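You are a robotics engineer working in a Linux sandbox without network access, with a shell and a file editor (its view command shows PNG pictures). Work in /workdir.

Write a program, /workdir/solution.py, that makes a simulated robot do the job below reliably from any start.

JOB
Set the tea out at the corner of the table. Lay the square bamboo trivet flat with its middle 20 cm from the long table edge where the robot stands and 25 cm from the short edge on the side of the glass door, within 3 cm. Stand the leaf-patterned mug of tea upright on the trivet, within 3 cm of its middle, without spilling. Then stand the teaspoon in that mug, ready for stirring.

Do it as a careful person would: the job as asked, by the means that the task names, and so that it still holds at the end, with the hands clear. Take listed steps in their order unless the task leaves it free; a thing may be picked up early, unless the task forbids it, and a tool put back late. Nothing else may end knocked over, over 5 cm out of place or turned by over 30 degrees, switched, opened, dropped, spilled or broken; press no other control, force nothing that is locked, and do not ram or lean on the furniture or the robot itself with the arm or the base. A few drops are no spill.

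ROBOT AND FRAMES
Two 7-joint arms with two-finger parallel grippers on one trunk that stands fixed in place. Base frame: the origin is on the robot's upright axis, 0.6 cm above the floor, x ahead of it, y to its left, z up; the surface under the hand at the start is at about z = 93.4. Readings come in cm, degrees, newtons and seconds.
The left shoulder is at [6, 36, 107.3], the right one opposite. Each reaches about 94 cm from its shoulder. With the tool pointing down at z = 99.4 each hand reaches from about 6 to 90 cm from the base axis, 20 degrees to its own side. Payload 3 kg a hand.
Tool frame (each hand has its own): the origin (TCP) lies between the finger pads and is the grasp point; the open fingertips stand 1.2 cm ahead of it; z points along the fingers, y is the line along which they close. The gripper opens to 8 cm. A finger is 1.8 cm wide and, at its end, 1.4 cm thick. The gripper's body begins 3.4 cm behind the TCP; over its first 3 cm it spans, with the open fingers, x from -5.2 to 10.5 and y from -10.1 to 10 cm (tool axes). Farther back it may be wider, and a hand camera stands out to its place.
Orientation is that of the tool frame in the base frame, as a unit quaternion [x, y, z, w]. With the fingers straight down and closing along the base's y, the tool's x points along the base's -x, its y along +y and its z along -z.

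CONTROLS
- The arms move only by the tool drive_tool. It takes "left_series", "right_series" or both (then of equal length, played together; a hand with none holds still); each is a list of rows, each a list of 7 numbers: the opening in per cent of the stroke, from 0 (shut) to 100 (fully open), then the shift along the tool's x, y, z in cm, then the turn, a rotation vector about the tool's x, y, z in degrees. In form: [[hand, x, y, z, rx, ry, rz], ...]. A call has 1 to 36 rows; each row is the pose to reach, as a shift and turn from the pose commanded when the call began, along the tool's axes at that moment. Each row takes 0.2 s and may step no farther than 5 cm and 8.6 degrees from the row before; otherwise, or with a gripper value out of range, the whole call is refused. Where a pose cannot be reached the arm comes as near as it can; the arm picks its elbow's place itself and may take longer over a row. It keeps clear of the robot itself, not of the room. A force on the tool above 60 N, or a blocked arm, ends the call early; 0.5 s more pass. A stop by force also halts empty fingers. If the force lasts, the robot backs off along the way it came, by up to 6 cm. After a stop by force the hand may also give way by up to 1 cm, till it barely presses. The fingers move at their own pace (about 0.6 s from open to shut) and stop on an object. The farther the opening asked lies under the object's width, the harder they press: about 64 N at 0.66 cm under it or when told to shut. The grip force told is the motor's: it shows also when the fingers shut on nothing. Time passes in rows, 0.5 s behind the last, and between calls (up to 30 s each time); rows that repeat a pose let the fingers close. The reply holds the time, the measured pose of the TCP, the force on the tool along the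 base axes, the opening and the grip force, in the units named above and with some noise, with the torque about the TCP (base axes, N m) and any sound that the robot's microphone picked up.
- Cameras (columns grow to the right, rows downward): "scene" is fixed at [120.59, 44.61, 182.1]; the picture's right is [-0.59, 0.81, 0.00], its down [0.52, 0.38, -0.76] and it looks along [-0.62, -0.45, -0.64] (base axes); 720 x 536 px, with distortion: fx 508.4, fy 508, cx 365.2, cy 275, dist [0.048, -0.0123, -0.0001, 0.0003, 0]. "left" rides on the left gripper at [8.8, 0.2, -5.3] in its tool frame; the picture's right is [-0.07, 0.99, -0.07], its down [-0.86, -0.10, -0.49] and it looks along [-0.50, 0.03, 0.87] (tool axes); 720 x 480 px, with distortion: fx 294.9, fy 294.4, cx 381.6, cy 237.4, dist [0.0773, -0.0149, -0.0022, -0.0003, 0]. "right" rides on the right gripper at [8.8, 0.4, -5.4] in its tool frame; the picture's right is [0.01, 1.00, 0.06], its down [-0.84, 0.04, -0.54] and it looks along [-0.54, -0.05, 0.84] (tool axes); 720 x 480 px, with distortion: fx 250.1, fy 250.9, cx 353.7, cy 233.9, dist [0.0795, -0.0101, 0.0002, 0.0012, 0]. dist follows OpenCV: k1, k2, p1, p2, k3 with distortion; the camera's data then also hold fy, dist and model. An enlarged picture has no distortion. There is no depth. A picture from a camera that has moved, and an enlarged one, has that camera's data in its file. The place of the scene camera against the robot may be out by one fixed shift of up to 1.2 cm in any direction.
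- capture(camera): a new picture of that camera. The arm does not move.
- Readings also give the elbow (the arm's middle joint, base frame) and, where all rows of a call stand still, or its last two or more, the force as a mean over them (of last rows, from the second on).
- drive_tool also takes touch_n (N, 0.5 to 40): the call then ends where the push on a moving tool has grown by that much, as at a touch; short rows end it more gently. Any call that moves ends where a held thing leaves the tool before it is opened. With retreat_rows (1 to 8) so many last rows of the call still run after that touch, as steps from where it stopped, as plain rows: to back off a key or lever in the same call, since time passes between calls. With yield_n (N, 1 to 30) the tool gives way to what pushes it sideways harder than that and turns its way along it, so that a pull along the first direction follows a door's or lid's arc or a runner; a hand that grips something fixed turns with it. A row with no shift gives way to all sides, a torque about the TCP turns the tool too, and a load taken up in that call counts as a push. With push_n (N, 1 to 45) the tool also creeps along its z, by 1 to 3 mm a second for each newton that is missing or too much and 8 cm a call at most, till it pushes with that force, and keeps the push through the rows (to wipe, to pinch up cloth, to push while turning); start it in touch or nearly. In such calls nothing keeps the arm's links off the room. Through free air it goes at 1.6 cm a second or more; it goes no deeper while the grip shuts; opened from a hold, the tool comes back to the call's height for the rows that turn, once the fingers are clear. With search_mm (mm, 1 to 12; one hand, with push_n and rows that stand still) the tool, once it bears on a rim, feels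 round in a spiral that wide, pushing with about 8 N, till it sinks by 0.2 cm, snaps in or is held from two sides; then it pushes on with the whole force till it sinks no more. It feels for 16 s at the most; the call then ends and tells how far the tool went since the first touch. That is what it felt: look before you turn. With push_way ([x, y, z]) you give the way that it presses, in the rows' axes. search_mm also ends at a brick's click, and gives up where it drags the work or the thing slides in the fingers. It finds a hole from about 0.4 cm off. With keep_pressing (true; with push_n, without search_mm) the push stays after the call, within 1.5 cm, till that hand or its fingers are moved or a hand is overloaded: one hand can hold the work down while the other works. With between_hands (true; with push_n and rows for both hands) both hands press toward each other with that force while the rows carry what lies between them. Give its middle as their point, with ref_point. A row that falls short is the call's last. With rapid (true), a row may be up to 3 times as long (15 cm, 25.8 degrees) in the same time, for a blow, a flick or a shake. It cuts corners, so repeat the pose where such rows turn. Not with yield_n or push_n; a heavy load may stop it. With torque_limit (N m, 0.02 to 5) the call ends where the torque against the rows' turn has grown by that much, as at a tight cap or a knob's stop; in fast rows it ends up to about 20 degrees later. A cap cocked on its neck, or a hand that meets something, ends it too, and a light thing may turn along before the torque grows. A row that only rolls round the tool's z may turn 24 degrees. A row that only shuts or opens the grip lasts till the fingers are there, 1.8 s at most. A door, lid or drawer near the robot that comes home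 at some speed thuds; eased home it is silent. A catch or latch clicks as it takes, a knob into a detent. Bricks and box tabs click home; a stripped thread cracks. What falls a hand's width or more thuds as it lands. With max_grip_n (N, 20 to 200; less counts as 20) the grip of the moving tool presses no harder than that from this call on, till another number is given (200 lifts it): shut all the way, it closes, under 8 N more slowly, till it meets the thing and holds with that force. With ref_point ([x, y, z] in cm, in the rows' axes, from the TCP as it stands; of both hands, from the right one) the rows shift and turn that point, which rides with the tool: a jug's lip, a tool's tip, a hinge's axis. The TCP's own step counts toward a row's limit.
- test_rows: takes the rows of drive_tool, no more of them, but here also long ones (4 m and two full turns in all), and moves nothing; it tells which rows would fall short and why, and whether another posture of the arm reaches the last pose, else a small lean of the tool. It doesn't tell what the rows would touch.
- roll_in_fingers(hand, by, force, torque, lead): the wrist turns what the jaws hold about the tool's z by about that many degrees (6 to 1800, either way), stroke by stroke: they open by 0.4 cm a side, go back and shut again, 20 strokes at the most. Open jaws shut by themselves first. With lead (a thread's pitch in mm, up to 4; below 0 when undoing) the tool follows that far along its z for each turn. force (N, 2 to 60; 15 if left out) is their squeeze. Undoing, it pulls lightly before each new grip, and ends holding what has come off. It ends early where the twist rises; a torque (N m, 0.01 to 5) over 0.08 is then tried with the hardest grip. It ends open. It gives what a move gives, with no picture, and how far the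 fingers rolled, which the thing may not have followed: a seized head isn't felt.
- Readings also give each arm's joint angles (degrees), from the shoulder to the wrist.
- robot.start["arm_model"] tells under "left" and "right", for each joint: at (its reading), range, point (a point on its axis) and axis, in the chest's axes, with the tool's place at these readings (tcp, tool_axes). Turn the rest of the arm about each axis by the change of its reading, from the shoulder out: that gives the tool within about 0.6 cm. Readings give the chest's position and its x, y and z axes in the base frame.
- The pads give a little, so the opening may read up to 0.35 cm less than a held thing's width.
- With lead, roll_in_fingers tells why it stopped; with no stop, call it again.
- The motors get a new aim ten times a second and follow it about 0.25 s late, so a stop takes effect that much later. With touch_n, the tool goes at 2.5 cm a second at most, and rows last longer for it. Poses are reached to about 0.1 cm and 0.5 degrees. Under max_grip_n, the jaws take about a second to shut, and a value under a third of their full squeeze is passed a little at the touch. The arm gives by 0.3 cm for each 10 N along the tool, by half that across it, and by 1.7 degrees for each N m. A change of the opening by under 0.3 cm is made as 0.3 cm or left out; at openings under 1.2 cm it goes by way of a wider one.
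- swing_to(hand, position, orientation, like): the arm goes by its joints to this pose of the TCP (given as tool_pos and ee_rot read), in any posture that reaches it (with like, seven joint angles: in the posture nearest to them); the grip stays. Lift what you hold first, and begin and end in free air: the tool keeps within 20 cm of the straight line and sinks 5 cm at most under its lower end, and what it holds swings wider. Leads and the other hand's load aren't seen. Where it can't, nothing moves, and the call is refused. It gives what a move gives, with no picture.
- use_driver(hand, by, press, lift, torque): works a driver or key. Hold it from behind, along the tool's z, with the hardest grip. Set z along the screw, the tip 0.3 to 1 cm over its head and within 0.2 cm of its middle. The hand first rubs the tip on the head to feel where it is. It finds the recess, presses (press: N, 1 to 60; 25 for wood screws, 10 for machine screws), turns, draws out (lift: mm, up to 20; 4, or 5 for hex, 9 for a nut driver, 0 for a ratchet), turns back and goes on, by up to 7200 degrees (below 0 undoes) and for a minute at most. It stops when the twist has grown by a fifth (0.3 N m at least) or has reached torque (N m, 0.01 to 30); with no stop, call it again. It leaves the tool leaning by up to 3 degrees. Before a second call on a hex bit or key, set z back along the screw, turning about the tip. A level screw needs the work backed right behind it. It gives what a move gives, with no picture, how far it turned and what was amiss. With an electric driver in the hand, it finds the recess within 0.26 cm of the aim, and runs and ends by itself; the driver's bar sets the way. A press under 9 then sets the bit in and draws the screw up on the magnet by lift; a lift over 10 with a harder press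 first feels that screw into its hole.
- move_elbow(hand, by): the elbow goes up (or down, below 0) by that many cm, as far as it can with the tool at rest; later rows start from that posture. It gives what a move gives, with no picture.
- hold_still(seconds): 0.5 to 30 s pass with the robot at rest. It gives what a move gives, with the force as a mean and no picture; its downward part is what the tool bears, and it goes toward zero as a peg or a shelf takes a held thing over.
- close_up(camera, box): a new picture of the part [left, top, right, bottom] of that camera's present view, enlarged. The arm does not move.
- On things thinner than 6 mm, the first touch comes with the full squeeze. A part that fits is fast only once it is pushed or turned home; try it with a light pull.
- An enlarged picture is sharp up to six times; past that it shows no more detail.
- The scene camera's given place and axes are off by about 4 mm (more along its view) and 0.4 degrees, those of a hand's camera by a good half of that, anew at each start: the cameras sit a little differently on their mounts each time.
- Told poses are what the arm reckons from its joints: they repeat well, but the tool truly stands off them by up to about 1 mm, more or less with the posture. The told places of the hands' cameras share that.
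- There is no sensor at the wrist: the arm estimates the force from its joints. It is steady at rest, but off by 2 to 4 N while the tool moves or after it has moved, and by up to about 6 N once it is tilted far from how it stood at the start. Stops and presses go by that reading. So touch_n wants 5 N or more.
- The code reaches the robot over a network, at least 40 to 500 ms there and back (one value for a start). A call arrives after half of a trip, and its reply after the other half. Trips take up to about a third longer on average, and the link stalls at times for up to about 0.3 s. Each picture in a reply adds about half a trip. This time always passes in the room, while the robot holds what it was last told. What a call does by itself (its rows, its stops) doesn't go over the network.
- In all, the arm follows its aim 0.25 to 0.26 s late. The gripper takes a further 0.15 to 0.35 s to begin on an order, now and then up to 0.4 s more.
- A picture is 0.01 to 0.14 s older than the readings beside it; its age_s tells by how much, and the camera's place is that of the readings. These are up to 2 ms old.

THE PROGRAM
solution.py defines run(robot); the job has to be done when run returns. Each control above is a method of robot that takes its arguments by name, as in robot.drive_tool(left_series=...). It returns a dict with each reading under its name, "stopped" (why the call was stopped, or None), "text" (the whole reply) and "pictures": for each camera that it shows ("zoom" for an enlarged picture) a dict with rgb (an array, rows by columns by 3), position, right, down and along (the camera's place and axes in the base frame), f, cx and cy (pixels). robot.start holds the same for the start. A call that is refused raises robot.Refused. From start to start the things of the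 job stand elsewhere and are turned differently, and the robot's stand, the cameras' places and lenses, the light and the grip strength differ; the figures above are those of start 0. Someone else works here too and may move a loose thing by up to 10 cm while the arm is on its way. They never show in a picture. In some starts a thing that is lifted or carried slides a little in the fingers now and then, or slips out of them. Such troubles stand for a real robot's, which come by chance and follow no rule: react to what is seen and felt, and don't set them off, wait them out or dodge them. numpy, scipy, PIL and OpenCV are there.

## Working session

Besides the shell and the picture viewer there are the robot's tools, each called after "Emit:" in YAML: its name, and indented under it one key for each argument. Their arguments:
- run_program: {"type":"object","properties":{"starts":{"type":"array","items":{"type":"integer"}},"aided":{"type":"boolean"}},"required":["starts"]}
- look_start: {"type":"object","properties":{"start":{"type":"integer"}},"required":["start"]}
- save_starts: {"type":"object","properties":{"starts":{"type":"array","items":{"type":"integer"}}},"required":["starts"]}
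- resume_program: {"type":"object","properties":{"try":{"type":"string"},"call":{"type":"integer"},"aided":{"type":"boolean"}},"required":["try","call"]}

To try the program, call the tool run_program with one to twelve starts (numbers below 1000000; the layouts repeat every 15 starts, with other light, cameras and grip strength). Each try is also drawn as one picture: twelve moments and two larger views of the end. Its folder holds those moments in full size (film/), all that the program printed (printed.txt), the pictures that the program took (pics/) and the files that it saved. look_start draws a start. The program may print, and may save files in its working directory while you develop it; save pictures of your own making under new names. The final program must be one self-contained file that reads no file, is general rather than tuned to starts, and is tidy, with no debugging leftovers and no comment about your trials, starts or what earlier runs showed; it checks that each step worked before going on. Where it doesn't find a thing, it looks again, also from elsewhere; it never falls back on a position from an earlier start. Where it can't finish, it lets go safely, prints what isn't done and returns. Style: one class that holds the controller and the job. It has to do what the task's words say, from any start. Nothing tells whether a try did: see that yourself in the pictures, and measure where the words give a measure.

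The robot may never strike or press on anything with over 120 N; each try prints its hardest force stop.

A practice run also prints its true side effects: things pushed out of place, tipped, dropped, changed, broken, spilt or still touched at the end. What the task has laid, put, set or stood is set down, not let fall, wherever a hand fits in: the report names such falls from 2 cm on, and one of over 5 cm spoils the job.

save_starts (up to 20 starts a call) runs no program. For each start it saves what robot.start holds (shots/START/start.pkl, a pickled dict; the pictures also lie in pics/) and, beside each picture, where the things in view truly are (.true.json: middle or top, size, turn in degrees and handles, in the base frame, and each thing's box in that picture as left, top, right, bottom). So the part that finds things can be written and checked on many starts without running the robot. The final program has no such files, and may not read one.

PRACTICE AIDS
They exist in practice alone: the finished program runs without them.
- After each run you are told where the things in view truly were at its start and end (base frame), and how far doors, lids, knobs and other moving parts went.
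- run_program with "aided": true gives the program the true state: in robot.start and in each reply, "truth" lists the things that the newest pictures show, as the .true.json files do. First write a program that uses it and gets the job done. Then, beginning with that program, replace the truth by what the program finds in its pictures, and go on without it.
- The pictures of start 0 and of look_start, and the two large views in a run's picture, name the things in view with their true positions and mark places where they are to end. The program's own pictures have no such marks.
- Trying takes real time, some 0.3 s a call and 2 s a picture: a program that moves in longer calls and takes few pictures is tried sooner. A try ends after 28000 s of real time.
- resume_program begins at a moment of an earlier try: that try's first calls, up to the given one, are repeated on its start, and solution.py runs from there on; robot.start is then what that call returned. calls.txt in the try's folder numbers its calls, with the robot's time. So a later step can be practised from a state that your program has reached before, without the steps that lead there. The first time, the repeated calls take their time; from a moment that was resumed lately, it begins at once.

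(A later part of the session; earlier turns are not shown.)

```bash
cd /workdir && sed -n 1,420p src/d_job.py
```

```text
class TeaSetter:
    """Drives the two arms and does the job."""

    def __init__(self, robot):
        self.robot = robot
        self.state = robot.start
        self.aim = {hand: self.measured(hand) for hand in HANDS}
        self.opening = dict.fromkeys(HANDS, STROKE)
        self.table = ROUGH_TABLE_HEIGHT
        self.corner = None  # x, y, bearing of the short edge
        self.trivet = None  # x, y, angle
        self.mug = None  # x, y, height of the foot, scale, bearing of the handle
        self.spoon = None  # x, y, bearing of the bowl
        self.clutter = np.empty((0, 2))

    # Moving

    def measured(self, hand):
        heading, pitch, roll = Rotation.from_quat(self.state[f"{hand}_ee_rot"]).as_euler("ZYX", degrees=True)
        place = np.array(self.state[f"{hand}_tool_pos"], float)
        return tool_pose(hand, place, place[2], heading, -pitch) + [0, 0, 0, 0, 0, wrap(roll - 180)]

    def gap(self, hand):
        return self.state[f"{hand}_finger_gap"]

    def holds(self, hand):
        return self.opening[hand] == 0 and self.gap(hand) > 0.2

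    def series(self, hand, poses):
        """Poses as the rows of a call."""
        back = attitude(self.aim[hand]).inv()
        rows, turn = [], np.zeros(3)
        for pose in poses:
            short = (back * attitude(pose)).as_rotvec(degrees=True)
            long = short - 360 * unit(short)
            turn = short if np.linalg.norm(short - turn) <= np.linalg.norm(long - turn) else long
            shift = back.apply(pose[:3] - self.aim[hand][:3])
            rows.append([100 * self.opening[hand] / STROKE, *shift.tolist(), *turn.tolist()])
        return {f"{hand}_series": rows}

    def drive(self, hand, poses, **options):
        """One call; true unless it was stopped or fell short."""
        self.state = self.robot.drive_tool(**self.series(hand, poses), **options)
        error = self.measured(hand) - poses[-1]
        error[3] = wrap(error[3])
        miss = max(np.abs(error[:3]).max(), np.abs(error[3:]).max() / 3.5)
        self.aim[hand] = poses[-1] + error * (1.0 if self.state["stopped"] or miss > 0.35 else 0.4)
        return not self.state["stopped"] and miss < 1.5

    def move(self, hand, *poses, speed=22.0, turn_speed=36.0, **options):
        """Go through poses in straight lines; true if the hand got to the last."""
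        for call in timed(np.array([self.aim[hand], *poses]), speed, turn_speed):
            lead_in = subdivide([self.aim[hand], call[0]], 4.0, 7.0)[1:-1]
            if not self.drive(hand, np.r_[lead_in, call], **options):
                return False
        return True

    def set_fingers(self, hand, opening):
        self.opening[hand] = opening
        self.drive(hand, [self.aim[hand]] * 3)

    def let_go(self, hand):
        self.set_fingers(hand, 2.6)
        self.move(hand, raised(self.aim[hand], 6), speed=8.0)

    def feel(self, hand, pose):
        """Go gently toward a pose; true if the hand met something on the way."""
        for _ in range(4):
            before = self.aim[hand]
            if self.move(hand, pose, speed=1.8, touch_n=TOUCH_FORCE):
                return False
            if np.linalg.norm((self.aim[hand] - before)[:3]) < 0.2:
                break
        return True

    def aloft(self, pose):
        return raised(pose, max(0, self.table + TRAVEL_HEIGHT - pose[2]))

    def arch(self, hand, pose):
        """The way to a pose over everything on the table."""
        top = self.aloft(self.aim[hand])
        arm = wrist_place(hand, top) - SHOULDER[hand]
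        top[:2] -= unit(arm[:2]) * max(np.linalg.norm(arm) - 69, 0)
        return [top, self.aloft(pose), pose]

    def fly(self, hand, pose):
        """Go to a pose over everything on the table; true if the hand got there."""
        return any(self.move(hand, *self.arch(hand, pose)) for _ in range(2))

    def park(self, hand):
        pose = own_side(hand, PARKED)
        if np.abs(self.aim[hand] - pose).max() < 2 or self.fly(hand, pose):
            return
        if self.aim[hand][2] < self.table + TRAVEL_HEIGHT - 2:
            raise RuntimeError(f"the {hand} hand cannot get clear of the table")
        self.state = self.robot.swing_to(hand=hand, position=pose[:3].tolist(),
                                         orientation=attitude(pose).as_quat().tolist(),
                                         like=list(self.robot.start[f"{hand}_joint angles"]))
        self.aim[hand] = self.measured(hand)

    def travel(self, hand, pose, opening):
        """Bring an empty hand to a pose, with the other one out of the way; true if it got there."""
        self.park(other(hand))
        self.opening[hand] = opening
        if self.fly(hand, pose):
            return True
        self.park(hand)
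        return self.fly(hand, pose)

    def spares_mug(self, hand, poses, margin=1.5):
        surface = mug_surface(self.mug)
        return all(arm_gap(hand, pose, surface) > margin for pose in poses)

    def can_stoop(self, hand, pose, spare=0.0):
        """Whether a hand can come straight down to a pose beside the mug."""
        top = self.aloft(pose)
        return (in_reach(hand, pose, spare) and in_reach(hand, top, spare / 2)
                and self.spares_mug(hand, np.linspace(pose, top, 5)[:3], 1.5 + spare / 2))

    def can_follow(self, hand, poses):
        """Ask the robot whether the hand can go to the first pose and on through the others."""
        self.park(other(hand))
        poses = np.asarray(poses)[np.unique(np.linspace(0, len(poses) - 1, 14).round().astype(int))]
        path = subdivide([self.aim[hand], *self.arch(hand, poses[0]), *poses[1:]], 100.0, 75.0)[1:]
        try:
            return "fall short" not in self.robot.test_rows(**self.series(hand, path))["text"]
        except self.robot.Refused:
            return False

    # Looking

    def picture(self, camera):
        picture = self.robot.capture(camera=camera)["pictures"][camera]
        if camera not in HANDS:
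            return prepared(picture)
        return prepared(picture, self.measured(camera), self.gap(camera))

    def inland(self, points):
        """How far points lie inside the table's two edges."""
        return turned(points[..., :2] - self.corner[:2], -self.corner[2]).min(-1)

    def on_table(self, points):
        """Which points are on the table and about within reach."""
        away = np.minimum(*(distance(points, SHOULDER[hand]) for hand in HANDS))
        return (self.inland(points) > 0.5) & (away < 102)

    def off_trivet(self, points):
        """How far points lie outside the trivet."""
        local = turned(np.asarray(points)[..., :2] - self.trivet[:2], -self.trivet[2])
        return np.linalg.norm(np.maximum(np.abs(local) - TRIVET_SIDE / 2, 0), axis=-1)

    def goal(self):
        return self.corner[:2] + turned([FROM_LONG_EDGE, FROM_SHORT_EDGE], self.corner[2])

    def without(self, picture, *things, margin=1.2):
        """The picture with some of the job's things covered."""
        solids = []
        if "trivet" in things:
            outline = trivet_outline(self.trivet[2]) * (1 + margin / 6)
            solids.append(at_height(outline + self.trivet[:2], self.table))
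        if "mug" in things and self.mug is not None:
            solids += [mug_hull(self.mug, margin), handle_hull(self.mug, margin)]
        if "spoon" in things:
            solids.append(at_height(spoon_outline(self.spoon, margin), self.table))
        return covered(picture, solids)

    def spot_corner(self, pictures):
        """Each spot method notes its best sighting and tells whether there was one."""
        found = [(find_corner(picture, self.table, (50, 0)), picture) for picture in pictures]
        found = [(distance(corner, picture["position"]), corner) for corner, picture in found
                 if corner is not None]
        if found:
            self.corner = min(found, key=lambda item: item[0])[1]
        return bool(found)

    def spot_trivet(self, pictures, near=WORK_MIDDLE, reach=WORK_RADIUS):
        found = [find_trivet(self.without(picture, "mug", margin=0.3), self.table, near, reach, self.on_table)
                 for picture in pictures]
        score, trivet = max(found, key=lambda item: item[0])
        if score > SURE["trivet"]:
            self.trivet = trivet
        return score > SURE["trivet"]

    def spot_mug(self, pictures, near=WORK_MIDDLE, reach=WORK_RADIUS):
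        foot = self.table + TRIVET_HEIGHT * (reach < WORK_RADIUS and self.off_trivet(near) < MUG_RADIUS / 2)
        found = [find_mug(picture, foot, near, reach, self.on_table) for picture in pictures]
        score, (x, y, scale) = max(found, key=lambda item: item[0])
        if score > SURE["mug"]:
            self.mug = np.array([x, y, foot, scale, 0.0])
            self.mug[4] = find_handle(pictures, self.mug)
        return score > SURE["mug"]

    def spot_spoon(self, pictures, near=WORK_MIDDLE, reach=WORK_RADIUS):
        found = [find_spoon(self.without(picture, "trivet", "mug"), self.table, near, reach, self.on_table)
                 for picture in pictures]
        score, spoon = max(found, key=lambda item: item[0])
        if score > SURE["spoon"]:
            self.spoon = spoon
        return score > SURE["spoon"]

    def overview(self, poses):
        """Pictures by both hands' cameras from each of some high poses."""
        pictures = []
        for hand in sorted(HANDS, key=lambda hand: own_side(hand, self.aim[hand])[1]):
            self.opening[hand] = STROKE
            for pose in poses:
                self.fly(hand, own_side(hand, pose))
                pictures.append(self.picture(hand))
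        return pictures

    def survey(self):
        """Find the table and all that is on it, from further viewpoints if need be."""
        pictures = []
        for poses in OVERVIEWS:
            pictures += self.overview(poses)
            if all(spot(pictures) for spot in (self.spot_corner, self.spot_trivet, self.spot_mug, self.spot_spoon)):
                break
        else:
            raise RuntimeError("the table's corner, the trivet, the mug and the spoon were not all found")
        bare = [self.without(picture, "trivet", "mug", "spoon") for picture in pictures]
        self.clutter = find_clutter(bare, self.table, WORK_MIDDLE, self.on_table)
        self.touch_table()
        self.spot_corner(pictures)

    def touch_table(self):
        """Take the table's height with the fingertips at a bare place."""
        places = level_grid(self.goal(), 20, 2.0).reshape(-1, 2)
        room = np.min([self.inland(places), clearance(places, self.clutter) + 6, distance(places, self.mug) - 14,
                       distance(places, self.trivet) - 8, distance(places, self.spoon) - 4], axis=0)
        for place in places[np.argsort(-room)[:40]]:
            hand = nearest_hands(place)[0]
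            pose = tool_pose(hand, place, self.table + FINGERTIP, 180, 0)
            if (self.can_stoop(hand, pose, 2.0) and self.travel(hand, raised(pose, 4), 1.0)
                    and self.feel(hand, raised(pose, -4))):
                self.table = self.aim[hand][2] - FINGERTIP
                return
        raise RuntimeError("the table's top was not felt")

    def close_views(self, thing):
        """Pictures of a thing's place from close by, first by the nearer hand and then by the other."""
        height, span = CLOSE_VIEW[thing]
        target = at_height(getattr(self, thing), self.table + height)
        for hand in nearest_hands(target):
            pose = view_pose(hand, target, span, self.table + TRAVEL_HEIGHT)
            if pose is not None and self.travel(hand, pose, STROKE):
                yield self.picture(hand)

    def inspect(self, thing):
        """Look at a thing from close by; if it is not there, search the table for it."""
        spot = getattr(self, f"spot_{thing}")
        searches = iter(OVERVIEWS)
        for _ in range(6):
            expected = getattr(self, thing)
            if any(spot([picture], expected, 14) for picture in self.close_views(thing)):
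                if distance(getattr(self, thing), expected) < 4:
                    return
            elif not any(spot(self.overview(poses) + [self.picture("scene")]) for poses in searches):
                break
        raise RuntimeError(f"the {thing} was not found")

    def still_there(self, thing, hand):
        """A look from where the hand is; true if the thing has kept its place."""
        before = getattr(self, thing)
        seen = getattr(self, f"spot_{thing}")([self.picture(hand)], before, 12)
        return seen and distance(getattr(self, thing), before) < 1.5

    # The trivet

    def trivet_route(self):
        """The trivet's way round the mug and other things, and round the spoon if that is not much longer."""
        def cost_at(points):
            def lacking(obstacle, margin):
                return np.maximum(TRIVET_SIDE / 2 + margin - clearance(points, obstacle, self.trivet[2]), 0)

            return (1 + np.maximum(10 - self.inland(points), 0) ** 3 + 2 * lacking(self.clutter, 1.5) ** 2
                    + 5 * lacking(mug_surface(self.mug), 5.0) ** 2
                    + np.minimum(lacking(spoon_outline(self.spoon), 3.5), 1))

        return cheapest_route(self.trivet[:2], self.goal(), cost_at)

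    def sweeps(self, route, obstacle):
        """Whether the trivet would close in on an obstacle and touch it, or nearly."""
        gaps = clearance(route, obstacle, self.trivet[2]) - TRIVET_SIDE / 2
        return gaps.min() < min(1.5, max(gaps[0] - 0.2, 0))

    def plan_slide(self, route):
        """The hand and the poses that take the trivet farthest along its route."""
        options = []
        for hand in HANDS:
            for pitch, swing in [(0, 0), (0, 45), (0, -45), (0, 90), (0, -90), (25, 0), (-15, 0)]:
                heading = bearing(SHOULDER[hand][:2] - route[0]) + swing
                first = tool_pose(hand, route[0], self.table + TRIVET_HEIGHT + tip_drop(pitch), heading, pitch)
                poses = list(takewhile(lambda pose: self.can_stoop(hand, pose, 1.0),
                                       (np.r_[place, first[2:]] for place in route)))
                if len(poses) >= min(len(route), 5):
                    options.append((len(poses) * (0.1 if pitch else 1), hand, poses))
        for _, hand, poses in sorted(options, key=lambda option: -option[0]):
            if self.can_follow(hand, poses):
                return hand, np.array(poses)
        raise RuntimeError("no hand can get at the trivet")

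    def slide_trivet(self, route, force):
        """Press on the trivet with open fingers and draw it along."""
        hand, poses = self.plan_slide(route)
        if not (self.travel(hand, raised(poses[0], 14), STROKE) and self.still_there("trivet", hand)):
            return
        self.move(hand, raised(poses[0], 2))
        if (self.feel(hand, raised(poses[0], -0.6)) and abs(self.aim[hand][2] - poses[0, 2]) < 0.5
                and self.still_there("trivet", hand)):
            poses[:, 2] = self.aim[hand][2]
            down = attitude(poses[0]).inv().apply([0, 0, -1]).tolist()
            self.drive(hand, [self.aim[hand]] * 3, push_n=force, push_way=down)
            self.move(hand, *poses, speed=8.0, push_n=force, push_way=down)
            self.trivet[:2] += self.aim[hand][:2] - poses[0, :2]
        self.move(hand, raised(self.aim[hand], 4), speed=8.0)

    def lay_trivet(self):
        for attempt in range(14):
            self.inspect("trivet")
            if distance(self.trivet, self.goal()) < 1.0:
                return
            route = self.trivet_route()
            if self.sweeps(route, mug_surface(self.mug)):
                self.shift_mug(route)
            elif self.sweeps(route, spoon_outline(self.spoon)):
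                self.shift_spoon(route)
            else:
                self.slide_trivet(route, force=min(12 + 2 * attempt, 25))
        raise RuntimeError("the trivet did not get to its place")

    # The mug

    def rim_grip(self, hand, heading, side, pitch):
        """The pose that pinches the mug's wall at the left or right of a heading."""
        scale = self.mug[3]
        place = self.mug[:2] + (MUG_RADIUS - MUG_WALL / 2) * scale * direction(heading + 90 * side)
        z = self.mug[2] + MUG_HEIGHT * scale - RIM_DEPTH + tip_drop(pitch)
        return tool_pose(hand, place, z, heading, pitch)

    def mug_route(self, target):
        def cost_at(points):
            return (1 + 0.2 * np.maximum(12 - self.inland(points), 0) ** 2
                    + np.maximum(MUG_RADIUS + 4 - clearance(points, spoon_outline(self.spoon)), 0) ** 2
                    + 0.2 * np.maximum(MUG_RADIUS + 2 - clearance(points, self.clutter), 0) ** 2)

        return cheapest_route(self.mug[:2], target, cost_at)

    def carrying(self, grip, route, turn):
        """Poses that would take the mug along a route at the table's level, while it turns evenly."""
        height = grip[2] - self.mug[2] + self.table
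        angles = np.linspace(0, turn, len(route))
        return np.array([[*(place + turned(grip[:2] - self.mug[:2], angle)), height, grip[3] + angle, *grip[4:]]
                         for place, angle in zip(route, angles)])

    def plan_carry(self, route):
        """The plainest grip on the rim, and the turn on the way, with which a hand gets through, or None."""
        options = product(nearest_hands(route[len(route) // 2]), range(-90, 91, 15), (1, -1),
                          (0, -10, -20, -30, -40, 15), (0, 30, -30, 60, -60, 90, -90))
        for hand, swing, side, pitch, turn in sorted(options, key=lambda o: abs(o[1]) + 6 * abs(o[3]) + abs(o[4])):
            heading = bearing(SHOULDER[hand][:2] - self.mug[:2]) + swing
            if abs(wrap(heading + 90 * side - self.mug[4])) < 50:
                continue
            grip = self.rim_grip(hand, heading, side, pitch)
            if not (in_reach(hand, self.aloft(grip)) and self.spares_mug(hand, [grip], 0.8)):
                continue
            poses = raised(self.carrying(grip, route, turn), 1)
            poses = [grip, *poses[::4], poses[-1], self.aloft(poses[-1])]
            if all(in_reach(hand, pose) for pose in poses) and self.can_follow(hand, poses):
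                return hand, (heading, side, pitch), turn
        return None

    def bear_mug(self, hand, grip, route, turn):
        """Take the pinched mug along a route, leg by leg and just clear; stop if it slides in the fingers."""
        standing, poses = self.picture(hand), self.carrying(grip, route, turn)
        crossing = ndimage.binary_dilation(self.off_trivet(route) < MUG_RADIUS + 0.5)
        cuts = np.flatnonzero(np.diff(np.where(crossing, -1, np.arange(len(route)) // 18))) + 1
        sag = 0.2
        for leg in np.split(np.arange(len(route)), cuts):
            level = poses[0, 2] + CARRY_HEIGHT + TRIVET_HEIGHT * crossing[leg[0]]
            for _ in range(5):
                self.move(hand, raised(self.aim[hand], level + sag - self.aim[hand][2]), speed=3.0)
                sunk = find_sag(standing, self.picture(hand), self.mug, grip[:3])
                if not self.holds(hand) or sunk is None or sunk[0] > 0.45 or sunk[1] > 2.0:
                    return
                sag = max(sag, sunk[1])
                if self.measured(hand)[2] > level + sag - 0.2:
                    break
            if not self.move(hand, *raised(poses[leg], level + sag - poses[0, 2]), speed=7.0, turn_speed=20.0):
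                return

    def carry_mug(self, target):
        """Take the mug by its rim toward a place, as far as one grip allows, and set it down."""
        route = self.mug_route(target)
        stops = [stop for stop in range(len(route) - 1, 5, -8) if self.off_trivet(route[stop]) > MUG_RADIUS + 2]
        for stop in [len(route) - 1, *stops]:
            plan = self.plan_carry(route[:stop + 1])
            if plan is not None:
                break
        else:
            raise RuntimeError("no hand can get at the mug")
        hand, hold, turn = plan
        if not (self.travel(hand, self.aloft(self.rim_grip(hand, *hold)), 3.0) and self.still_there("mug", hand)):
            return
        grip = self.rim_grip(hand, *hold)
        self.move(hand, raised(grip, RIM_DEPTH + 2))
        if not self.feel(hand, grip):
            self.set_fingers(hand, 0.0)
            if self.holds(hand) and self.gap(hand) < 0.85:
                self.bear_mug(hand, grip, self.mug_route(route[stop]), turn)
                now = self.aim[hand]
                self.mug[:2] = now[:2] + turned(self.mug[:2] - grip[:2], now[3] - grip[3])
                if self.holds(hand):
                    self.feel(hand, raised(now, grip[2] - now[2] - TRIVET_HEIGHT - 0.5))
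        self.let_go(hand)

    def shift_mug(self, lane):
        """Stand the mug beside the trivet's way."""
        self.inspect("mug")
        places = level_grid(self.mug, 36, 2.0).reshape(-1, 2)
        away = np.minimum(*(distance(places, SHOULDER[hand]) for hand in HANDS))
```

```bash
cd /workdir && sed -n 420,620p src/d_job.py; cat build.sh; cat dev/logwrap.py; cat dev/ev.py; cat dev/lg.sh
```

```text
        away = np.minimum(*(distance(places, SHOULDER[hand]) for hand in HANDS))
        free = ((self.inland(places) > 8) & (away > 35) & (away < 72) & (clearance(places, self.clutter) > 7)
                & (clearance(places, lane) > TRIVET_RADIUS + 10) & (distance(places, self.spoon) > 14))
        if not free.any():
            raise RuntimeError("there is no room to stand the mug aside")
        self.carry_mug(min(places[free], key=lambda place: distance(place, self.mug)))
        self.inspect("mug")

    def stand_mug(self):
        """Get the mug onto the trivet; a trivet that has been pushed off its place is first put right."""
        for _ in range(12):
            self.inspect("mug")
            if self.off_trivet(self.mug) < MUG_RADIUS + 1:
                self.inspect("trivet")
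            if distance(self.trivet, self.goal()) > 2.0:
                self.lay_trivet()
            elif distance(self.mug, self.trivet) < 1.8:
                return
            elif distance(self.spoon, self.trivet) < 20:
                self.shift_spoon(self.trivet[None, :2])
            else:
                self.carry_mug(self.trivet[:2])
        raise RuntimeError("the mug did not get onto the trivet")

    # The spoon

    def spoon_grip(self, hand, spoon, along, twist, pitch):
        """The pose that pinches a lying spoon's handle by its edges, with the fingertips on the table."""
        place = spoon[:2] + along * direction(spoon[2])
        return tool_pose(hand, place, self.table - 0.1 + tip_drop(pitch), spoon[2] + twist, pitch)

    def pick_spoon(self, hand, hold):
        """Pinch the spoon and lift it a little; gives the pose of the pinch, or None."""
        angle = self.spoon[2]
        if not (self.travel(hand, raised(self.spoon_grip(hand, self.spoon, *hold), 9), 3.4)
                and self.still_there("spoon", hand) and abs(wrap(self.spoon[2] - angle)) < 12):
            return None
        grip = self.spoon_grip(hand, self.spoon, *hold)
        self.move(hand, raised(grip, 2))
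        self.feel(hand, grip)
        if self.aim[hand][2] < grip[2] + 0.5:
            self.set_fingers(hand, 0.0)
            grip = self.aim[hand]
            self.picture(hand)
            if self.holds(hand) and self.gap(hand) < 1.4 and self.move(hand, raised(grip, 1.5), speed=5.0):
                return grip
        self.let_go(hand)
        return None

    def plan_shift(self, lane):
        """A hand, its hold and a free place from which the spoon can later be taken by its end."""
        goal = self.goal()
        places = level_grid(goal, 50, 3.0).reshape(-1, 2)
        places = places[(self.inland(places) > 13) & (clearance(places, self.clutter) > SPOON_HALF + 2)
                        & (clearance(places, lane) > TRIVET_RADIUS + SPOON_HALF + 4)
                        & (clearance(places, np.linspace(self.mug[:2], goal)) > 13) & (distance(places, goal) > 24)]
        spoons = [np.array([*place, self.spoon[2] + turn]) for place in places for turn in range(-180, 180, 20)]
        spoons.sort(key=lambda spoon: distance(spoon, self.spoon) + abs(spoon[2] - self.spoon[2]) / 10)
        handy = (spoon for spoon in spoons if any(
            self.can_stoop(hand, self.spoon_grip(hand, spoon, *END_HOLD), 6.0) for hand in HANDS))
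        spoons = list(islice(handy, 300))
        holds = product((-2.0, 0.0, -4.5), (0, 180, 25, -25, 155, 205), (0, 15, -14, 25, 35))
        for hold in sorted(holds, key=lambda h: abs(h[0] + 2) * 5 + abs(wrap(2 * h[1])) + abs(h[2])):
            for hand in nearest_hands(self.spoon):
                grip = self.spoon_grip(hand, self.spoon, *hold)
                if not self.can_stoop(hand, grip):
                    continue
                straight = (hold[0], 180 * round(hold[1] / 180), hold[2])
                drops = ((spoon, self.spoon_grip(hand, spoon, *straight)) for spoon in spoons)
                for spoon, drop in islice((item for item in drops if self.can_stoop(hand, item[1], 2.0)), 3):
                    if self.can_follow(hand, [grip, drop]):
                        return hand, hold, spoon, drop
        raise RuntimeError("no hand can get at the spoon")

    def shift_spoon(self, lane):
        """Lay the spoon out of the way, turned so that a hand can take it by its end."""
        self.inspect("spoon")
        hand, hold, spoon, drop = self.plan_shift(lane)
        grip = self.pick_spoon(hand, hold)
        if grip is not None:
            way = subdivide([raised(grip, 1.5), raised(drop, 1.5)], 2.0, 10.0)
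            if not (self.spares_mug(hand, way, 2.0) and distance(way, self.mug).min() > 19):
                way = self.arch(hand, raised(drop, 1.5))
            self.move(hand, *way, speed=15.0)
            self.spoon = spoon + [*(self.aim[hand] - drop)[:2], 0]
            if self.holds(hand):
                self.feel(hand, raised(self.aim[hand], grip[2] - self.aim[hand][2]))
            self.let_go(hand)
        self.inspect("spoon")

    def dipping(self, grip, turn):
        """Poses that raise a spoon on its tip, lift it over the mug's rim and lower it to the mug's floor."""
        held = np.array([SPOON_HALF - SPOON_GRIP, 0.9 - tip_drop(SPOON_GRIP_PITCH)])
        tip, heading = grip[:2] + held[0] * direction(grip[3]), grip[3] + turn

        def pose(place, z, share=1.0):
            angle = grip[3] + share * turn
            ahead, up = turned(held, -share * SPOON_STEEPNESS)
            return np.array([*(place - ahead * direction(angle)), z - up, angle,
                             SPOON_GRIP_PITCH - share * SPOON_STEEPNESS, 0.0])

        over = self.mug[2] + MUG_HEIGHT * self.mug[3] + 2.0
        return ([pose(tip, self.table + 2.4 + 1.5 * share, share) for share in np.linspace(0, 1, 7)]
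                + [pose(tip, over + 1)]
                + [pose(self.mug[:2] + off * direction(heading), z)
                   for off, z in [(0.4, over), (0.8, self.mug[2] + 6), (1.5, self.mug[2] + MUG_FLOOR)]])

    def plan_dip(self):
        """A hand that can take the spoon by its end as it lies, and its turn on the way to the mug, or None."""
        for hand in nearest_hands(self.spoon):
            grip = self.spoon_grip(hand, self.spoon, *END_HOLD)
            if not (self.can_stoop(hand, grip) and self.can_follow(hand, [grip])):
                continue
            for turn in sorted(range(-180, 180, 15), key=abs):
                poses = self.dipping(grip, turn)
                if (all(in_reach(hand, pose) for pose in poses) and in_reach(hand, poses[-3], 3.0)
                        and self.spares_mug(hand, poses, 1.2) and self.can_follow(hand, [grip, *poses])):
                    return hand, turn
        return None

    def lined_up(self, hand):
        self.picture(hand)
        return True

    def dip_spoon(self, hand, turn):
        """Take the spoon to the mug and stand it in; if it would miss, lay it back. True unless it still lies."""
        grip = self.pick_spoon(hand, END_HOLD)
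        if grip is None:
            return False
        *way, inside, down = self.dipping(grip, turn)
        if self.move(hand, *way, speed=12.0, turn_speed=25.0) and self.lined_up(hand) and not self.feel(hand, inside):
            self.feel(hand, down)
        elif self.holds(hand):
            passed = np.linalg.norm((way - self.aim[hand]) * [1, 1, 1, 0.2, 0.2, 0], axis=1).argmin()
            self.move(hand, *way[passed::-1], speed=12.0, turn_speed=25.0)
            self.feel(hand, grip)
        self.spoon[:2] = self.aim[hand][:2]
        self.let_go(hand)
        return True

    def stand_spoon(self):
        for _ in range(12):
            self.inspect("spoon")
            plan = self.plan_dip()
            if plan is None:
                self.shift_spoon(self.trivet[None, :2])
            elif self.dip_spoon(*plan):
                self.inspect("mug")
                if any(find_standing_spoon(picture, self.mug) > 0.45 for picture in self.close_views("mug")):
                    return
                self.stand_mug()
        raise RuntimeError("the spoon did not get into the mug")

    # The whole job

    def check_places(self):
        self.inspect("trivet")
        if distance(self.trivet, self.goal()) > 3 or distance(self.mug, self.trivet) > 3:
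            raise RuntimeError("the trivet or the mug has left its place")

    def withdraw(self):
        """Set down whatever is still held and take the hands away."""
        for hand in sorted(HANDS, key=lambda hand: self.aim[hand][2]):
            if self.holds(hand):
                self.feel(hand, raised(self.aim[hand], self.table - self.aim[hand][2]))
                self.let_go(hand)
            self.opening[hand] = STROKE
            self.park(hand)

    def attempt(self, steps):
        """Do steps in their order; if one fails, say what is left undone."""
        for number, step in enumerate(steps.values()):
            try:
                step()
            except (RuntimeError, self.robot.Refused) as trouble:
                print(f"Not done: {', '.join(list(steps)[number:])} ({trouble}).")
                return

    def run(self):
        self.attempt({"finding the things": self.survey,
                      "laying the trivet": self.lay_trivet,
                      "standing the mug on it": self.stand_mug,
                      "standing the spoon in the mug": self.stand_spoon,
                      "confirming that all is in place": self.check_places})
        self.attempt({"taking the hands away": self.withdraw})


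def run(robot):
    TeaSetter(robot).run()
#!/bin/bash
cd /workdir; cat src/[a-d]_*.py > solution.py
for x in "$@"; do cat dev/$x.py >> solution.py; done
python3 -m py_compile solution.py


# ---- development logging (not part of the final file)
import pickle as _pk, time as _time, traceback as _tb
np.set_printoptions(precision=2, suppress=True, linewidth=200)
_LOG=open('log.txt','w'); _PICS=[]; _ARM=[]; _J=[None]
def _log(*a): print('%6.1f'%(_J[0].state['clock'] if _J[0] else 0),*a,file=_LOG,flush=True)
def _f(x):
    if isinstance(x,np.ndarray): return str(x) if x.size<9 else 'arr%s'%(x.shape,)
    if isinstance(x,(list,tuple)): return '('+', '.join(_f(y) for y in x[:6])+')'
    if isinstance(x,dict): return 'pic'
    if isinstance(x,(float,np.floating)): return '%.2f'%x
    return str(x)[:30]
def _truth(r):
    T={}
    for t in r.get('truth') or []:
        if 'centre' not in t or 'yaw' not in t: continue
        c=np.array(t['centre'],float); n=t['name'].split()[-1]
        if n=='mug': c[:2]+=1.72*direction(t['yaw']+2)
        if n in('mug','trivet','teaspoon'): T[n]=np.r_[c,t['yaw'],t['tilt'],t['foot_top_z']]
    return T
class _Robot:
    def __init__(s,r): s.r=r; s.start=r.start; s.Refused=r.Refused; s.n=0
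    def __getattr__(s,name):
        def call(**kw):
            r=getattr(s.r,name)(**kw); s.n+=1; j=_J[0]
            if name in('capture','close_up'):
                T=_truth(r); cam=kw['camera']; p=dict(list(r['pictures'].values())[0]); p['rgb']=cv2.imencode('.png',p['rgb'])[1]
                if cam in HANDS: p['tool']=j.measured(cam); p['gap']=j.gap(cam)
                who=['end']+[f.name for f in _tb.extract_stack() if f.name in dir(TeaSetter) and f.name not in('run','picture','attempt')]
                _PICS.append(dict(cam=cam,p=p,T=T,who=who,table=j.table,tools={h:j.measured(h) for h in HANDS},gaps={h:j.gap(h) for h in HANDS},belief={k:np.copy(getattr(j,k)) for k in('corner','trivet','mug','spoon','clutter')}))
                _log('  #%d PIC%d'%(s.n,len(_PICS)-1),cam,who[-1],' '.join('%s %s'%(k,v.round(1).tolist()) for k,v in T.items()))
            elif name=='test_rows':
                if 'fall short' in r['text']: _log('  #%d test'%s.n,r['text'][:200])
            else:
                h=kw.get('hand') or ('left' if 'left_series' in kw else 'right')
                T=_truth(r); s.T=T; held=''
                if 0.2<r[h+'_finger_gap']<0.95 and r[h+'_grasp_force']>8 and T:
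                    tp=np.array(r[h+'_tool_pos']); n=min((k for k in T if k!='trivet'),key=lambda k:abs(np.linalg.norm(T[k][:3]-tp)-4),default=None)
                    if n: held='HELD %s %s tilt %d foot %.1f'%(n,Rotation.from_quat(r[h+'_ee_rot']).inv().apply(T[n][:3]-tp).round(1),T[n][4],T[n][5]-j.table)
                _ARM.append((s.n,h,r[h+'_tool_pos'],r[h+'_ee_rot'],r[h+'_elbow'],r[h+'_joint angles'],j.table,np.copy(j.mug)))
                if 'out of reach' in r['text']: held+=' J%s'%r[h+'_joint angles']
                _log('    #%d'%s.n,name[:5],h[0],r[h+'_tool_pos'],'F',r[h+'_force'],'T',r[h+'_wrist_torque'],'gap',r[h+'_finger_gap'],r[h+'_grasp_force'],held,[k for k in kw if 'series' not in k] or '',('STOP '+r['stopped'][:110]) if r['stopped'] else '',
                  [l for l in r['text'].split('\n') if not l.startswith(('left_','right_','chest','clock','stopped')) and 'joints allow' not in l] or '')
            return r
        return call
def _wrap(name,f,method):
    def g(*a,**k):
        r=f(*a,**k); _log(name,_f(a[1:]) if method else '','->',_f(r)); return r
    return g
for _n in('find_trivet','find_mug','find_spoon','find_handle','find_corner','find_held_spoon','find_sag','find_standing_spoon'):
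    if _n in globals(): globals()[_n]=_wrap(_n,globals()[_n],False)
for _n in dir(TeaSetter):
    if _n.startswith(('plan_','still_','pick_','dip_','shift_','lay_','stand_','carry_','slide_','touch_','survey','feel','check_','bear_','lined_')): setattr(TeaSetter,_n,_wrap(_n,getattr(TeaSetter,_n),True))
def run(robot):
    j=_J[0]=TeaSetter(_Robot(robot))
    try:
        j.run()
    except Exception:
        _log(_tb.format_exc()); print(_tb.format_exc()[-70:])
    _log('table',j.table,'goal',j.goal())
    j.picture('scene')
    _pk.dump(_PICS,open('pics.pkl','wb')); _pk.dump(_ARM,open('arm.pkl','wb'))
import sys,re,glob,os
# short event list per run
for d in sorted(glob.glob('/workdir/runs/%s_start*'%sys.argv[1]),key=lambda d:int(d.split('start')[-1])):
    if len(sys.argv)>2 and d.split('start')[-1] not in sys.argv[2:]: continue
    out=[]
    for l in open(d+'/log.txt'):
        m=re.match(r'\s*([\d.]+) (\w+) (.*)-> (.*)',l)
        if m:
            n,a,r=m[2],m[3],m[4]
            if n in('slide_trivet','carry_mug','shift_spoon','shift_mug'): out.append(n)
            elif n=='still_there' and r=='False': out.append('MOVED%s@%s'%(a.split(',')[0],m[1]))
            elif n=='pick_spoon' and r=='None': out.append('MISS@'+m[1])
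            elif n=='dip_spoon': out.append('dip:'+r)
            elif n.startswith('check_') and r=='False': out.append(n.upper()+'@'+m[1])
        elif 'STOP' in l and 'as much as was asked' not in l: out.append('['+l.split()[0]+' '+l.split('STOP')[1][22:90]+']')
        elif re.search(r"\[['\"][^\]]* [^\]]* [^\]]* [^\]]*['\"]\]\s*$",l): out.append('{'+l.split()[0]+' '+l[l.rindex('['):][:70].strip()+'}')
        elif l.startswith(('RuntimeError','Refused','ValueError','TypeError','IndexError')): out.append(l.strip())
    print(d.split('start')[-1],' '.join(out))
#!/bin/bash
# lg.sh run start t0 t1 [thing]
awk -v a=$3 -v b=$4 '$1>=a && $1<=b' /workdir/runs/$1_start$2/log.txt | python3 -c "
import sys,re
keep='$5'
for l in sys.stdin:
    if 'PIC' in l and keep:
        for n in('trivet','mug','teaspoon'):
            if n.replace('tea','') not in keep: l=re.sub(' '+n+r' \[[^\]]*\]','',l)
    l=re.sub(r' T \[[^\]]*\]','',l).replace('the force on the tool changed by as much as was asked','touch'); l=re.sub(r'; the commanded.*?(\[|$)',r' \1',l)
    print(re.sub(' +',' ',l.rstrip()).replace(', ',',')[:${6:-200}])"
```

```bash
cd /workdir && cat dev/ds.py; ./build.sh logwrap; python3 -c "import ast;ast.parse(open('solution.py').read())"; ls; ls runs 2>/dev/null | tail -5
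```

```text
import pickle,glob,os,cv2,numpy as np,time,sys
for f in sorted(glob.glob('/workdir/src/[ab]_*.py')): exec(compile(open(f).read(),f,'exec'))
STARTS=sorted(int(os.path.basename(f)[:-4]) for f in glob.glob('/workdir/data/*.pkl'))
def truthof(T):
    m=T['leaf-patterned mug']; co=T["table's near right corner top"]; a=co['yaw']+90
    return dict(z=co['top'][2],mug=np.array(m['centre'][:2])+1.72*direction(m['yaw']),handle=m['yaw']+180,trivet=np.array(T['bamboo trivet']['centre'][:2]),tyaw=T['bamboo trivet']['yaw'],
      spoon=np.array(T['teaspoon']['centre'][:2]),syaw=T['teaspoon']['yaw'],goal=np.array(co['top'][:2])+6*direction(a)-5*direction(a+90),a=a,napkin=np.array(T['paper napkin']['corners']) if 'paper napkin' in T else None)
def load(s):
    out,T=pickle.load(open(f'/workdir/data/{s}.pkl','rb')); V={}
    for tag,cam,p in out:
        p['rgb']=cv2.imdecode(p['rgb'],1)
        V[tag if tag in('mug','spoon','trivet') else tag+'_'+cam]=prepared(p,p.get('tool'),p.get('gap',8))
    return V,truthof(T)
def show(c,ok=None):
    im=np.clip(np.exp(c)-10,0,255).astype(np.uint8)[...,::-1].copy()
    if ok is not None: im[~ok]=(im[~ok]*.5+[60,0,60]).astype(np.uint8)
    return im
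def tile(ims,cols,name='a'):
    ims=list(ims)
    while len(ims)%cols: ims.append(ims[0]*0)
    cv2.imwrite(f'/workdir/pics/{name}.png',np.vstack([np.hstack(ims[i:i+cols]) for i in range(0,len(ims),cols)]))
def runs(pat):
    for d in sorted(glob.glob('/workdir/runs/%s'%pat)):
        if not os.path.exists(d+'/pics.pkl'): continue
        for i,q in enumerate(pickle.load(open(d+'/pics.pkl','rb'))):
            q['name']='%s#%d'%(os.path.basename(d).replace('_start','.'),i); yield q
def pic(q):
    p=dict(q['p']); p['rgb']=cv2.imdecode(p['rgb'],1); return prepared(p,p.get('tool'),p.get('gap',8))
def label(im,t): cv2.putText(im,t,(4,14),0,0.45,(0,0,255),1); return im
__pycache__
build.sh
data
dev
dump.py
mos.py
pics
runs
shots
solution.py
src
start0
011_start13
011_start3
011_start5
011_start6
011_start7
```

Emit:
run_program:
  starts: [30,31,32,33,34,35,36,37]
  aided: true

```text
start 30: the program ran to its end; ended at 363 s after 185 calls; force stops 0; side effects: none; picture: runs/012_start30/film.png
truly, at the start (base frame, cm): bamboo trivet middle [37.4, 38.7, 93.8], turned -72.0 degrees; table's near right corner top [35.4, -18.7, 93.4], turned -89.0 degrees; leaf-patterned mug middle [92.3, -36.7, 98.4], turned -95.0 degrees; bamboo trivet top [37.4, 38.7, 94.1], turned -70.0 degrees; teaspoon middle [65.8, 4.0, 94.1], turned 149.0 degrees; leaf mug top [92.2, -38.4, 94.0], turned -95.0 degrees; paper napkin middle [69.0, 23.4, 93.5], its own corners [[58.0, 30.8, 93.6], [56.8, 18.3, 93.5], [79.9, 16.0, 93.4], [81.1, 28.5, 93.4]], 100% lying open
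truly, at the end (base frame, cm): bamboo trivet middle [40.8, -21.4, 93.8], turned -72.0 degrees; table's near right corner top [35.4, -18.7, 93.4], turned -89.0 degrees; leaf-patterned mug middle [92.3, -36.7, 98.4], turned -95.0 degrees; bamboo trivet top [40.8, -21.4, 94.1], turned -70.0 degrees; teaspoon middle [65.8, 4.0, 94.1], turned 149.0 degrees; leaf mug top [92.2, -38.4, 94.0], turned -95.0 degrees
Not done: laying the trivet, standing the mug on it, standing the spoon in the mug, confirming that all is in place (the trivet did not get to its place).

start 31: the program ran to its end; ended at 241 s after 155 calls; force stops 0; side effects: none; picture: runs/012_start31/film.png
truly, at the start (base frame, cm): bamboo trivet middle [54.9, 15.9, 94.9], turned 36.0 degrees; table's near right corner top [36.4, -2.1, 94.5], turned -93.0 degrees; leaf-patterned mug middle [76.3, -18.0, 99.5], turned -80.0 degrees; bamboo trivet top [54.9, 15.9, 95.2], turned 38.0 degrees; teaspoon middle [76.2, 4.3, 95.2], turned -147.0 degrees; leaf mug top [76.6, -19.6, 95.1], turned -80.0 degrees; paper napkin middle [72.7, 37.6, 94.5], its own corners [[62.3, 45.7, 94.6], [60.3, 33.4, 94.5], [83.1, 29.5, 94.5], [85.2, 41.9, 94.5]], 100% lying open
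truly, at the end (base frame, cm): bamboo trivet middle [55.1, 15.8, 94.9], turned 36.0 degrees; table's near right corner top [36.4, -2.1, 94.5], turned -93.0 degrees; leaf-patterned mug middle [76.3, -18.0, 99.5], turned -80.0 degrees; bamboo trivet top [55.1, 15.8, 95.2], turned 38.0 degrees; teaspoon middle [76.2, 4.3, 95.2], turned -147.0 degrees; leaf mug top [76.6, -19.6, 95.1], turned -80.0 degrees
Not done: laying the trivet, standing the mug on it, standing the spoon in the mug, confirming that all is in place (the trivet did not get to its place).

start 32: the program ran to its end; ended at 236 s after 137 calls; force stops 1, the hardest at 60 N; side effects: none; picture: runs/012_start32/film.png
truly, at the start (base frame, cm): bamboo trivet middle [41.0, 43.5, 93.6], turned -3.0 degrees; table's near right corner top [36.2, 2.2, 93.2], turned -83.0 degrees; leaf-patterned mug middle [87.1, -16.1, 98.2], turned -81.0 degrees; bamboo trivet top [41.0, 43.5, 94.0], turned -1.0 degrees; teaspoon middle [60.2, 1.9, 93.9], turned -125.0 degrees; leaf mug top [87.4, -17.8, 93.8], turned -81.0 degrees; paper napkin middle [65.5, 47.3, 93.3], its own corners [[53.9, 53.6, 93.4], [53.9, 41.1, 93.3], [77.1, 41.1, 93.3], [77.1, 53.6, 93.3]], 100% lying open
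truly, at the end (base frame, cm): bamboo trivet middle [42.6, -1.9, 93.6], turned -3.0 degrees; table's near right corner top [36.2, 2.2, 93.2], turned -83.0 degrees; leaf-patterned mug middle [42.5, -0.1, 99.0], turned -93.0 degrees; teaspoon middle [44.0, -0.7, 101.0], turned -150.0 degrees

start 33: the program ran to its end; ended at 248 s after 156 calls; force stops 0; side effects: none; picture: runs/012_start33/film.png
truly, at the start (base frame, cm): bamboo trivet middle [37.3, 24.9, 94.1], turned -81.0 degrees; table's near right corner top [41.5, -11.2, 93.7], turned -95.0 degrees; leaf-patterned mug middle [68.6, -22.4, 98.7], turned -96.0 degrees; bamboo trivet top [37.3, 24.9, 94.4], turned -79.0 degrees; teaspoon middle [80.6, -4.4, 94.4], turned 150.0 degrees; paper napkin middle [79.4, 27.0, 93.7], its own corners [[69.3, 35.5, 93.9], [66.7, 23.3, 93.7], [89.4, 18.5, 93.7], [92.0, 30.8, 93.7]], 100% lying open
truly, at the end (base frame, cm): bamboo trivet middle [37.4, 24.9, 94.1], turned -81.0 degrees; table's near right corner top [41.5, -11.2, 93.7], turned -95.0 degrees; leaf-patterned mug middle [68.6, -22.4, 98.7], turned -96.0 degrees; bamboo trivet top [37.4, 24.9, 94.4], turned -79.0 degrees; teaspoon middle [80.6, -4.4, 94.4], turned 150.0 degrees; leaf mug top [68.4, -24.1, 94.3], turned -96.0 degrees
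Not done: laying the trivet, standing the mug on it, standing the spoon in the mug, confirming that all is in place (the trivet did not get to its place).

start 34: the program ran to its end; ended at 243 s after 155 calls; force stops 0; side effects: none; picture: runs/012_start34/film.png
truly, at the start (base frame, cm): bamboo trivet middle [46.0, 8.6, 94.8], turned -84.0 degrees; table's near right corner top [36.7, -3.5, 94.4], turned -90.0 degrees; leaf-patterned mug middle [78.7, -8.7, 99.4], turned -77.0 degrees; bamboo trivet top [46.0, 8.6, 95.2], turned -82.0 degrees; teaspoon middle [58.9, -7.7, 95.1], turned -24.0 degrees; leaf mug top [79.1, -10.3, 95.0], turned -77.0 degrees; paper napkin middle [70.9, 38.0, 94.5], its own corners [[60.1, 45.6, 94.6], [58.7, 33.2, 94.5], [81.7, 30.5, 94.5], [83.2, 42.9, 94.5]], 100% lying open
truly, at the end (base frame, cm): bamboo trivet middle [46.3, 8.2, 94.8], turned -84.0 degrees; table's near right corner top [36.7, -3.5, 94.4], turned -90.0 degrees; leaf-patterned mug middle [78.7, -8.7, 99.4], turned -77.0 degrees; bamboo trivet top [46.3, 8.2, 95.2], turned -82.0 degrees; teaspoon middle [58.9, -7.7, 95.1], turned -24.0 degrees; leaf mug top [79.1, -10.3, 95.0], turned -77.0 degrees
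Not done: laying the trivet, standing the mug on it, standing the spoon in the mug, confirming that all is in place (the trivet did not get to its place).

start 35: the program ran to its end; ended at 261 s after 138 calls; force stops 0; side effects: teaspoon was dropped, not set down; picture: runs/012_start35/film.png
truly, at the start (base frame, cm): bamboo trivet middle [32.8, 25.4, 94.0], turned 125.0 degrees; table's near right corner top [33.9, -22.4, 93.6], turned -88.0 degrees; leaf-patterned mug middle [53.3, 0.7, 98.6], turned -86.0 degrees; bamboo trivet top [32.8, 25.4, 94.4], turned 127.0 degrees; teaspoon middle [34.9, -4.0, 94.3], turned -173.0 degrees; paper napkin middle [66.6, 20.3, 93.7], its own corners [[55.5, 27.5, 93.8], [54.5, 15.0, 93.7], [77.7, 13.2, 93.7], [78.7, 25.6, 93.7]], 100% lying open
truly, at the end (base frame, cm): bamboo trivet middle [40.1, -27.2, 94.0], turned 125.0 degrees; table's near right corner top [33.9, -22.4, 93.6], turned -88.0 degrees; leaf-patterned mug middle [40.1, -25.7, 99.4], turned -88.0 degrees; bamboo trivet top [40.1, -27.2, 94.4], turned 127.0 degrees; teaspoon middle [63.6, -25.5, 94.3], turned -128.0 degrees; leaf mug top [40.1, -27.4, 95.0], turned -88.0 degrees

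start 36: the program ran to its end; ended at 213 s after 100 calls; force stops 0; side effects: none; picture: runs/012_start36/film.png
truly, at the start (base frame, cm): bamboo trivet middle [48.6, 45.7, 94.8], turned -91.0 degrees; table's near right corner top [35.1, 5.5, 94.4], turned -96.0 degrees; leaf-patterned mug middle [52.1, -19.9, 99.5], turned -89.0 degrees; bamboo trivet top [48.6, 45.7, 95.2], turned -89.0 degrees; teaspoon middle [64.3, 0.2, 95.2], turned 96.0 degrees; paper napkin middle [73.8, 43.0, 94.5], its own corners [[63.9, 51.7, 94.6], [61.1, 39.5, 94.5], [83.7, 34.3, 94.5], [86.5, 46.4, 94.5]], 100% lying open
truly, at the end (base frame, cm): bamboo trivet middle [40.6, -0.3, 94.8], turned -91.0 degrees; table's near right corner top [35.1, 5.5, 94.4], turned -96.0 degrees; leaf-patterned mug middle [40.9, 1.6, 100.3], turned -92.0 degrees; bamboo trivet top [40.6, -0.3, 95.2], turned -89.0 degrees; teaspoon middle [41.5, -0.1, 101.7], turned 156.0 degrees; leaf mug top [40.8, -0.1, 95.8], turned -92.0 degrees

start 37: the program ran to its end; ended at 389 s after 203 calls; force stops 0; side effects: none; picture: runs/012_start37/film.png
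truly, at the start (base frame, cm): bamboo trivet middle [32.1, 42.7, 93.6], turned 177.0 degrees; table's near right corner top [33.5, -22.9, 93.2], turned -89.0 degrees; leaf-patterned mug middle [57.4, -38.5, 98.2], turned -90.0 degrees; bamboo trivet top [32.1, 42.7, 94.0], turned 179.0 degrees; teaspoon middle [28.7, -15.1, 93.9], turned -92.0 degrees; paper napkin middle [67.4, 18.9, 93.3], its own corners [[56.5, 26.4, 93.4], [55.2, 14.0, 93.3], [78.2, 11.5, 93.3], [79.6, 23.9, 93.3]], 100% lying open
truly, at the end (base frame, cm): bamboo trivet middle [37.4, -26.4, 93.6], turned 176.0 degrees; table's near right corner top [33.5, -22.9, 93.2], turned -89.0 degrees; leaf-patterned mug middle [57.4, -38.5, 98.2], turned -90.0 degrees; bamboo trivet top [37.4, -26.4, 94.0], turned 178.0 degrees; teaspoon middle [66.0, -10.5, 94.0], turned -113.0 degrees
Not done: laying the trivet, standing the mug on it, standing the spoon in the mug, confirming that all is in place (the trivet did not get to its place).
```

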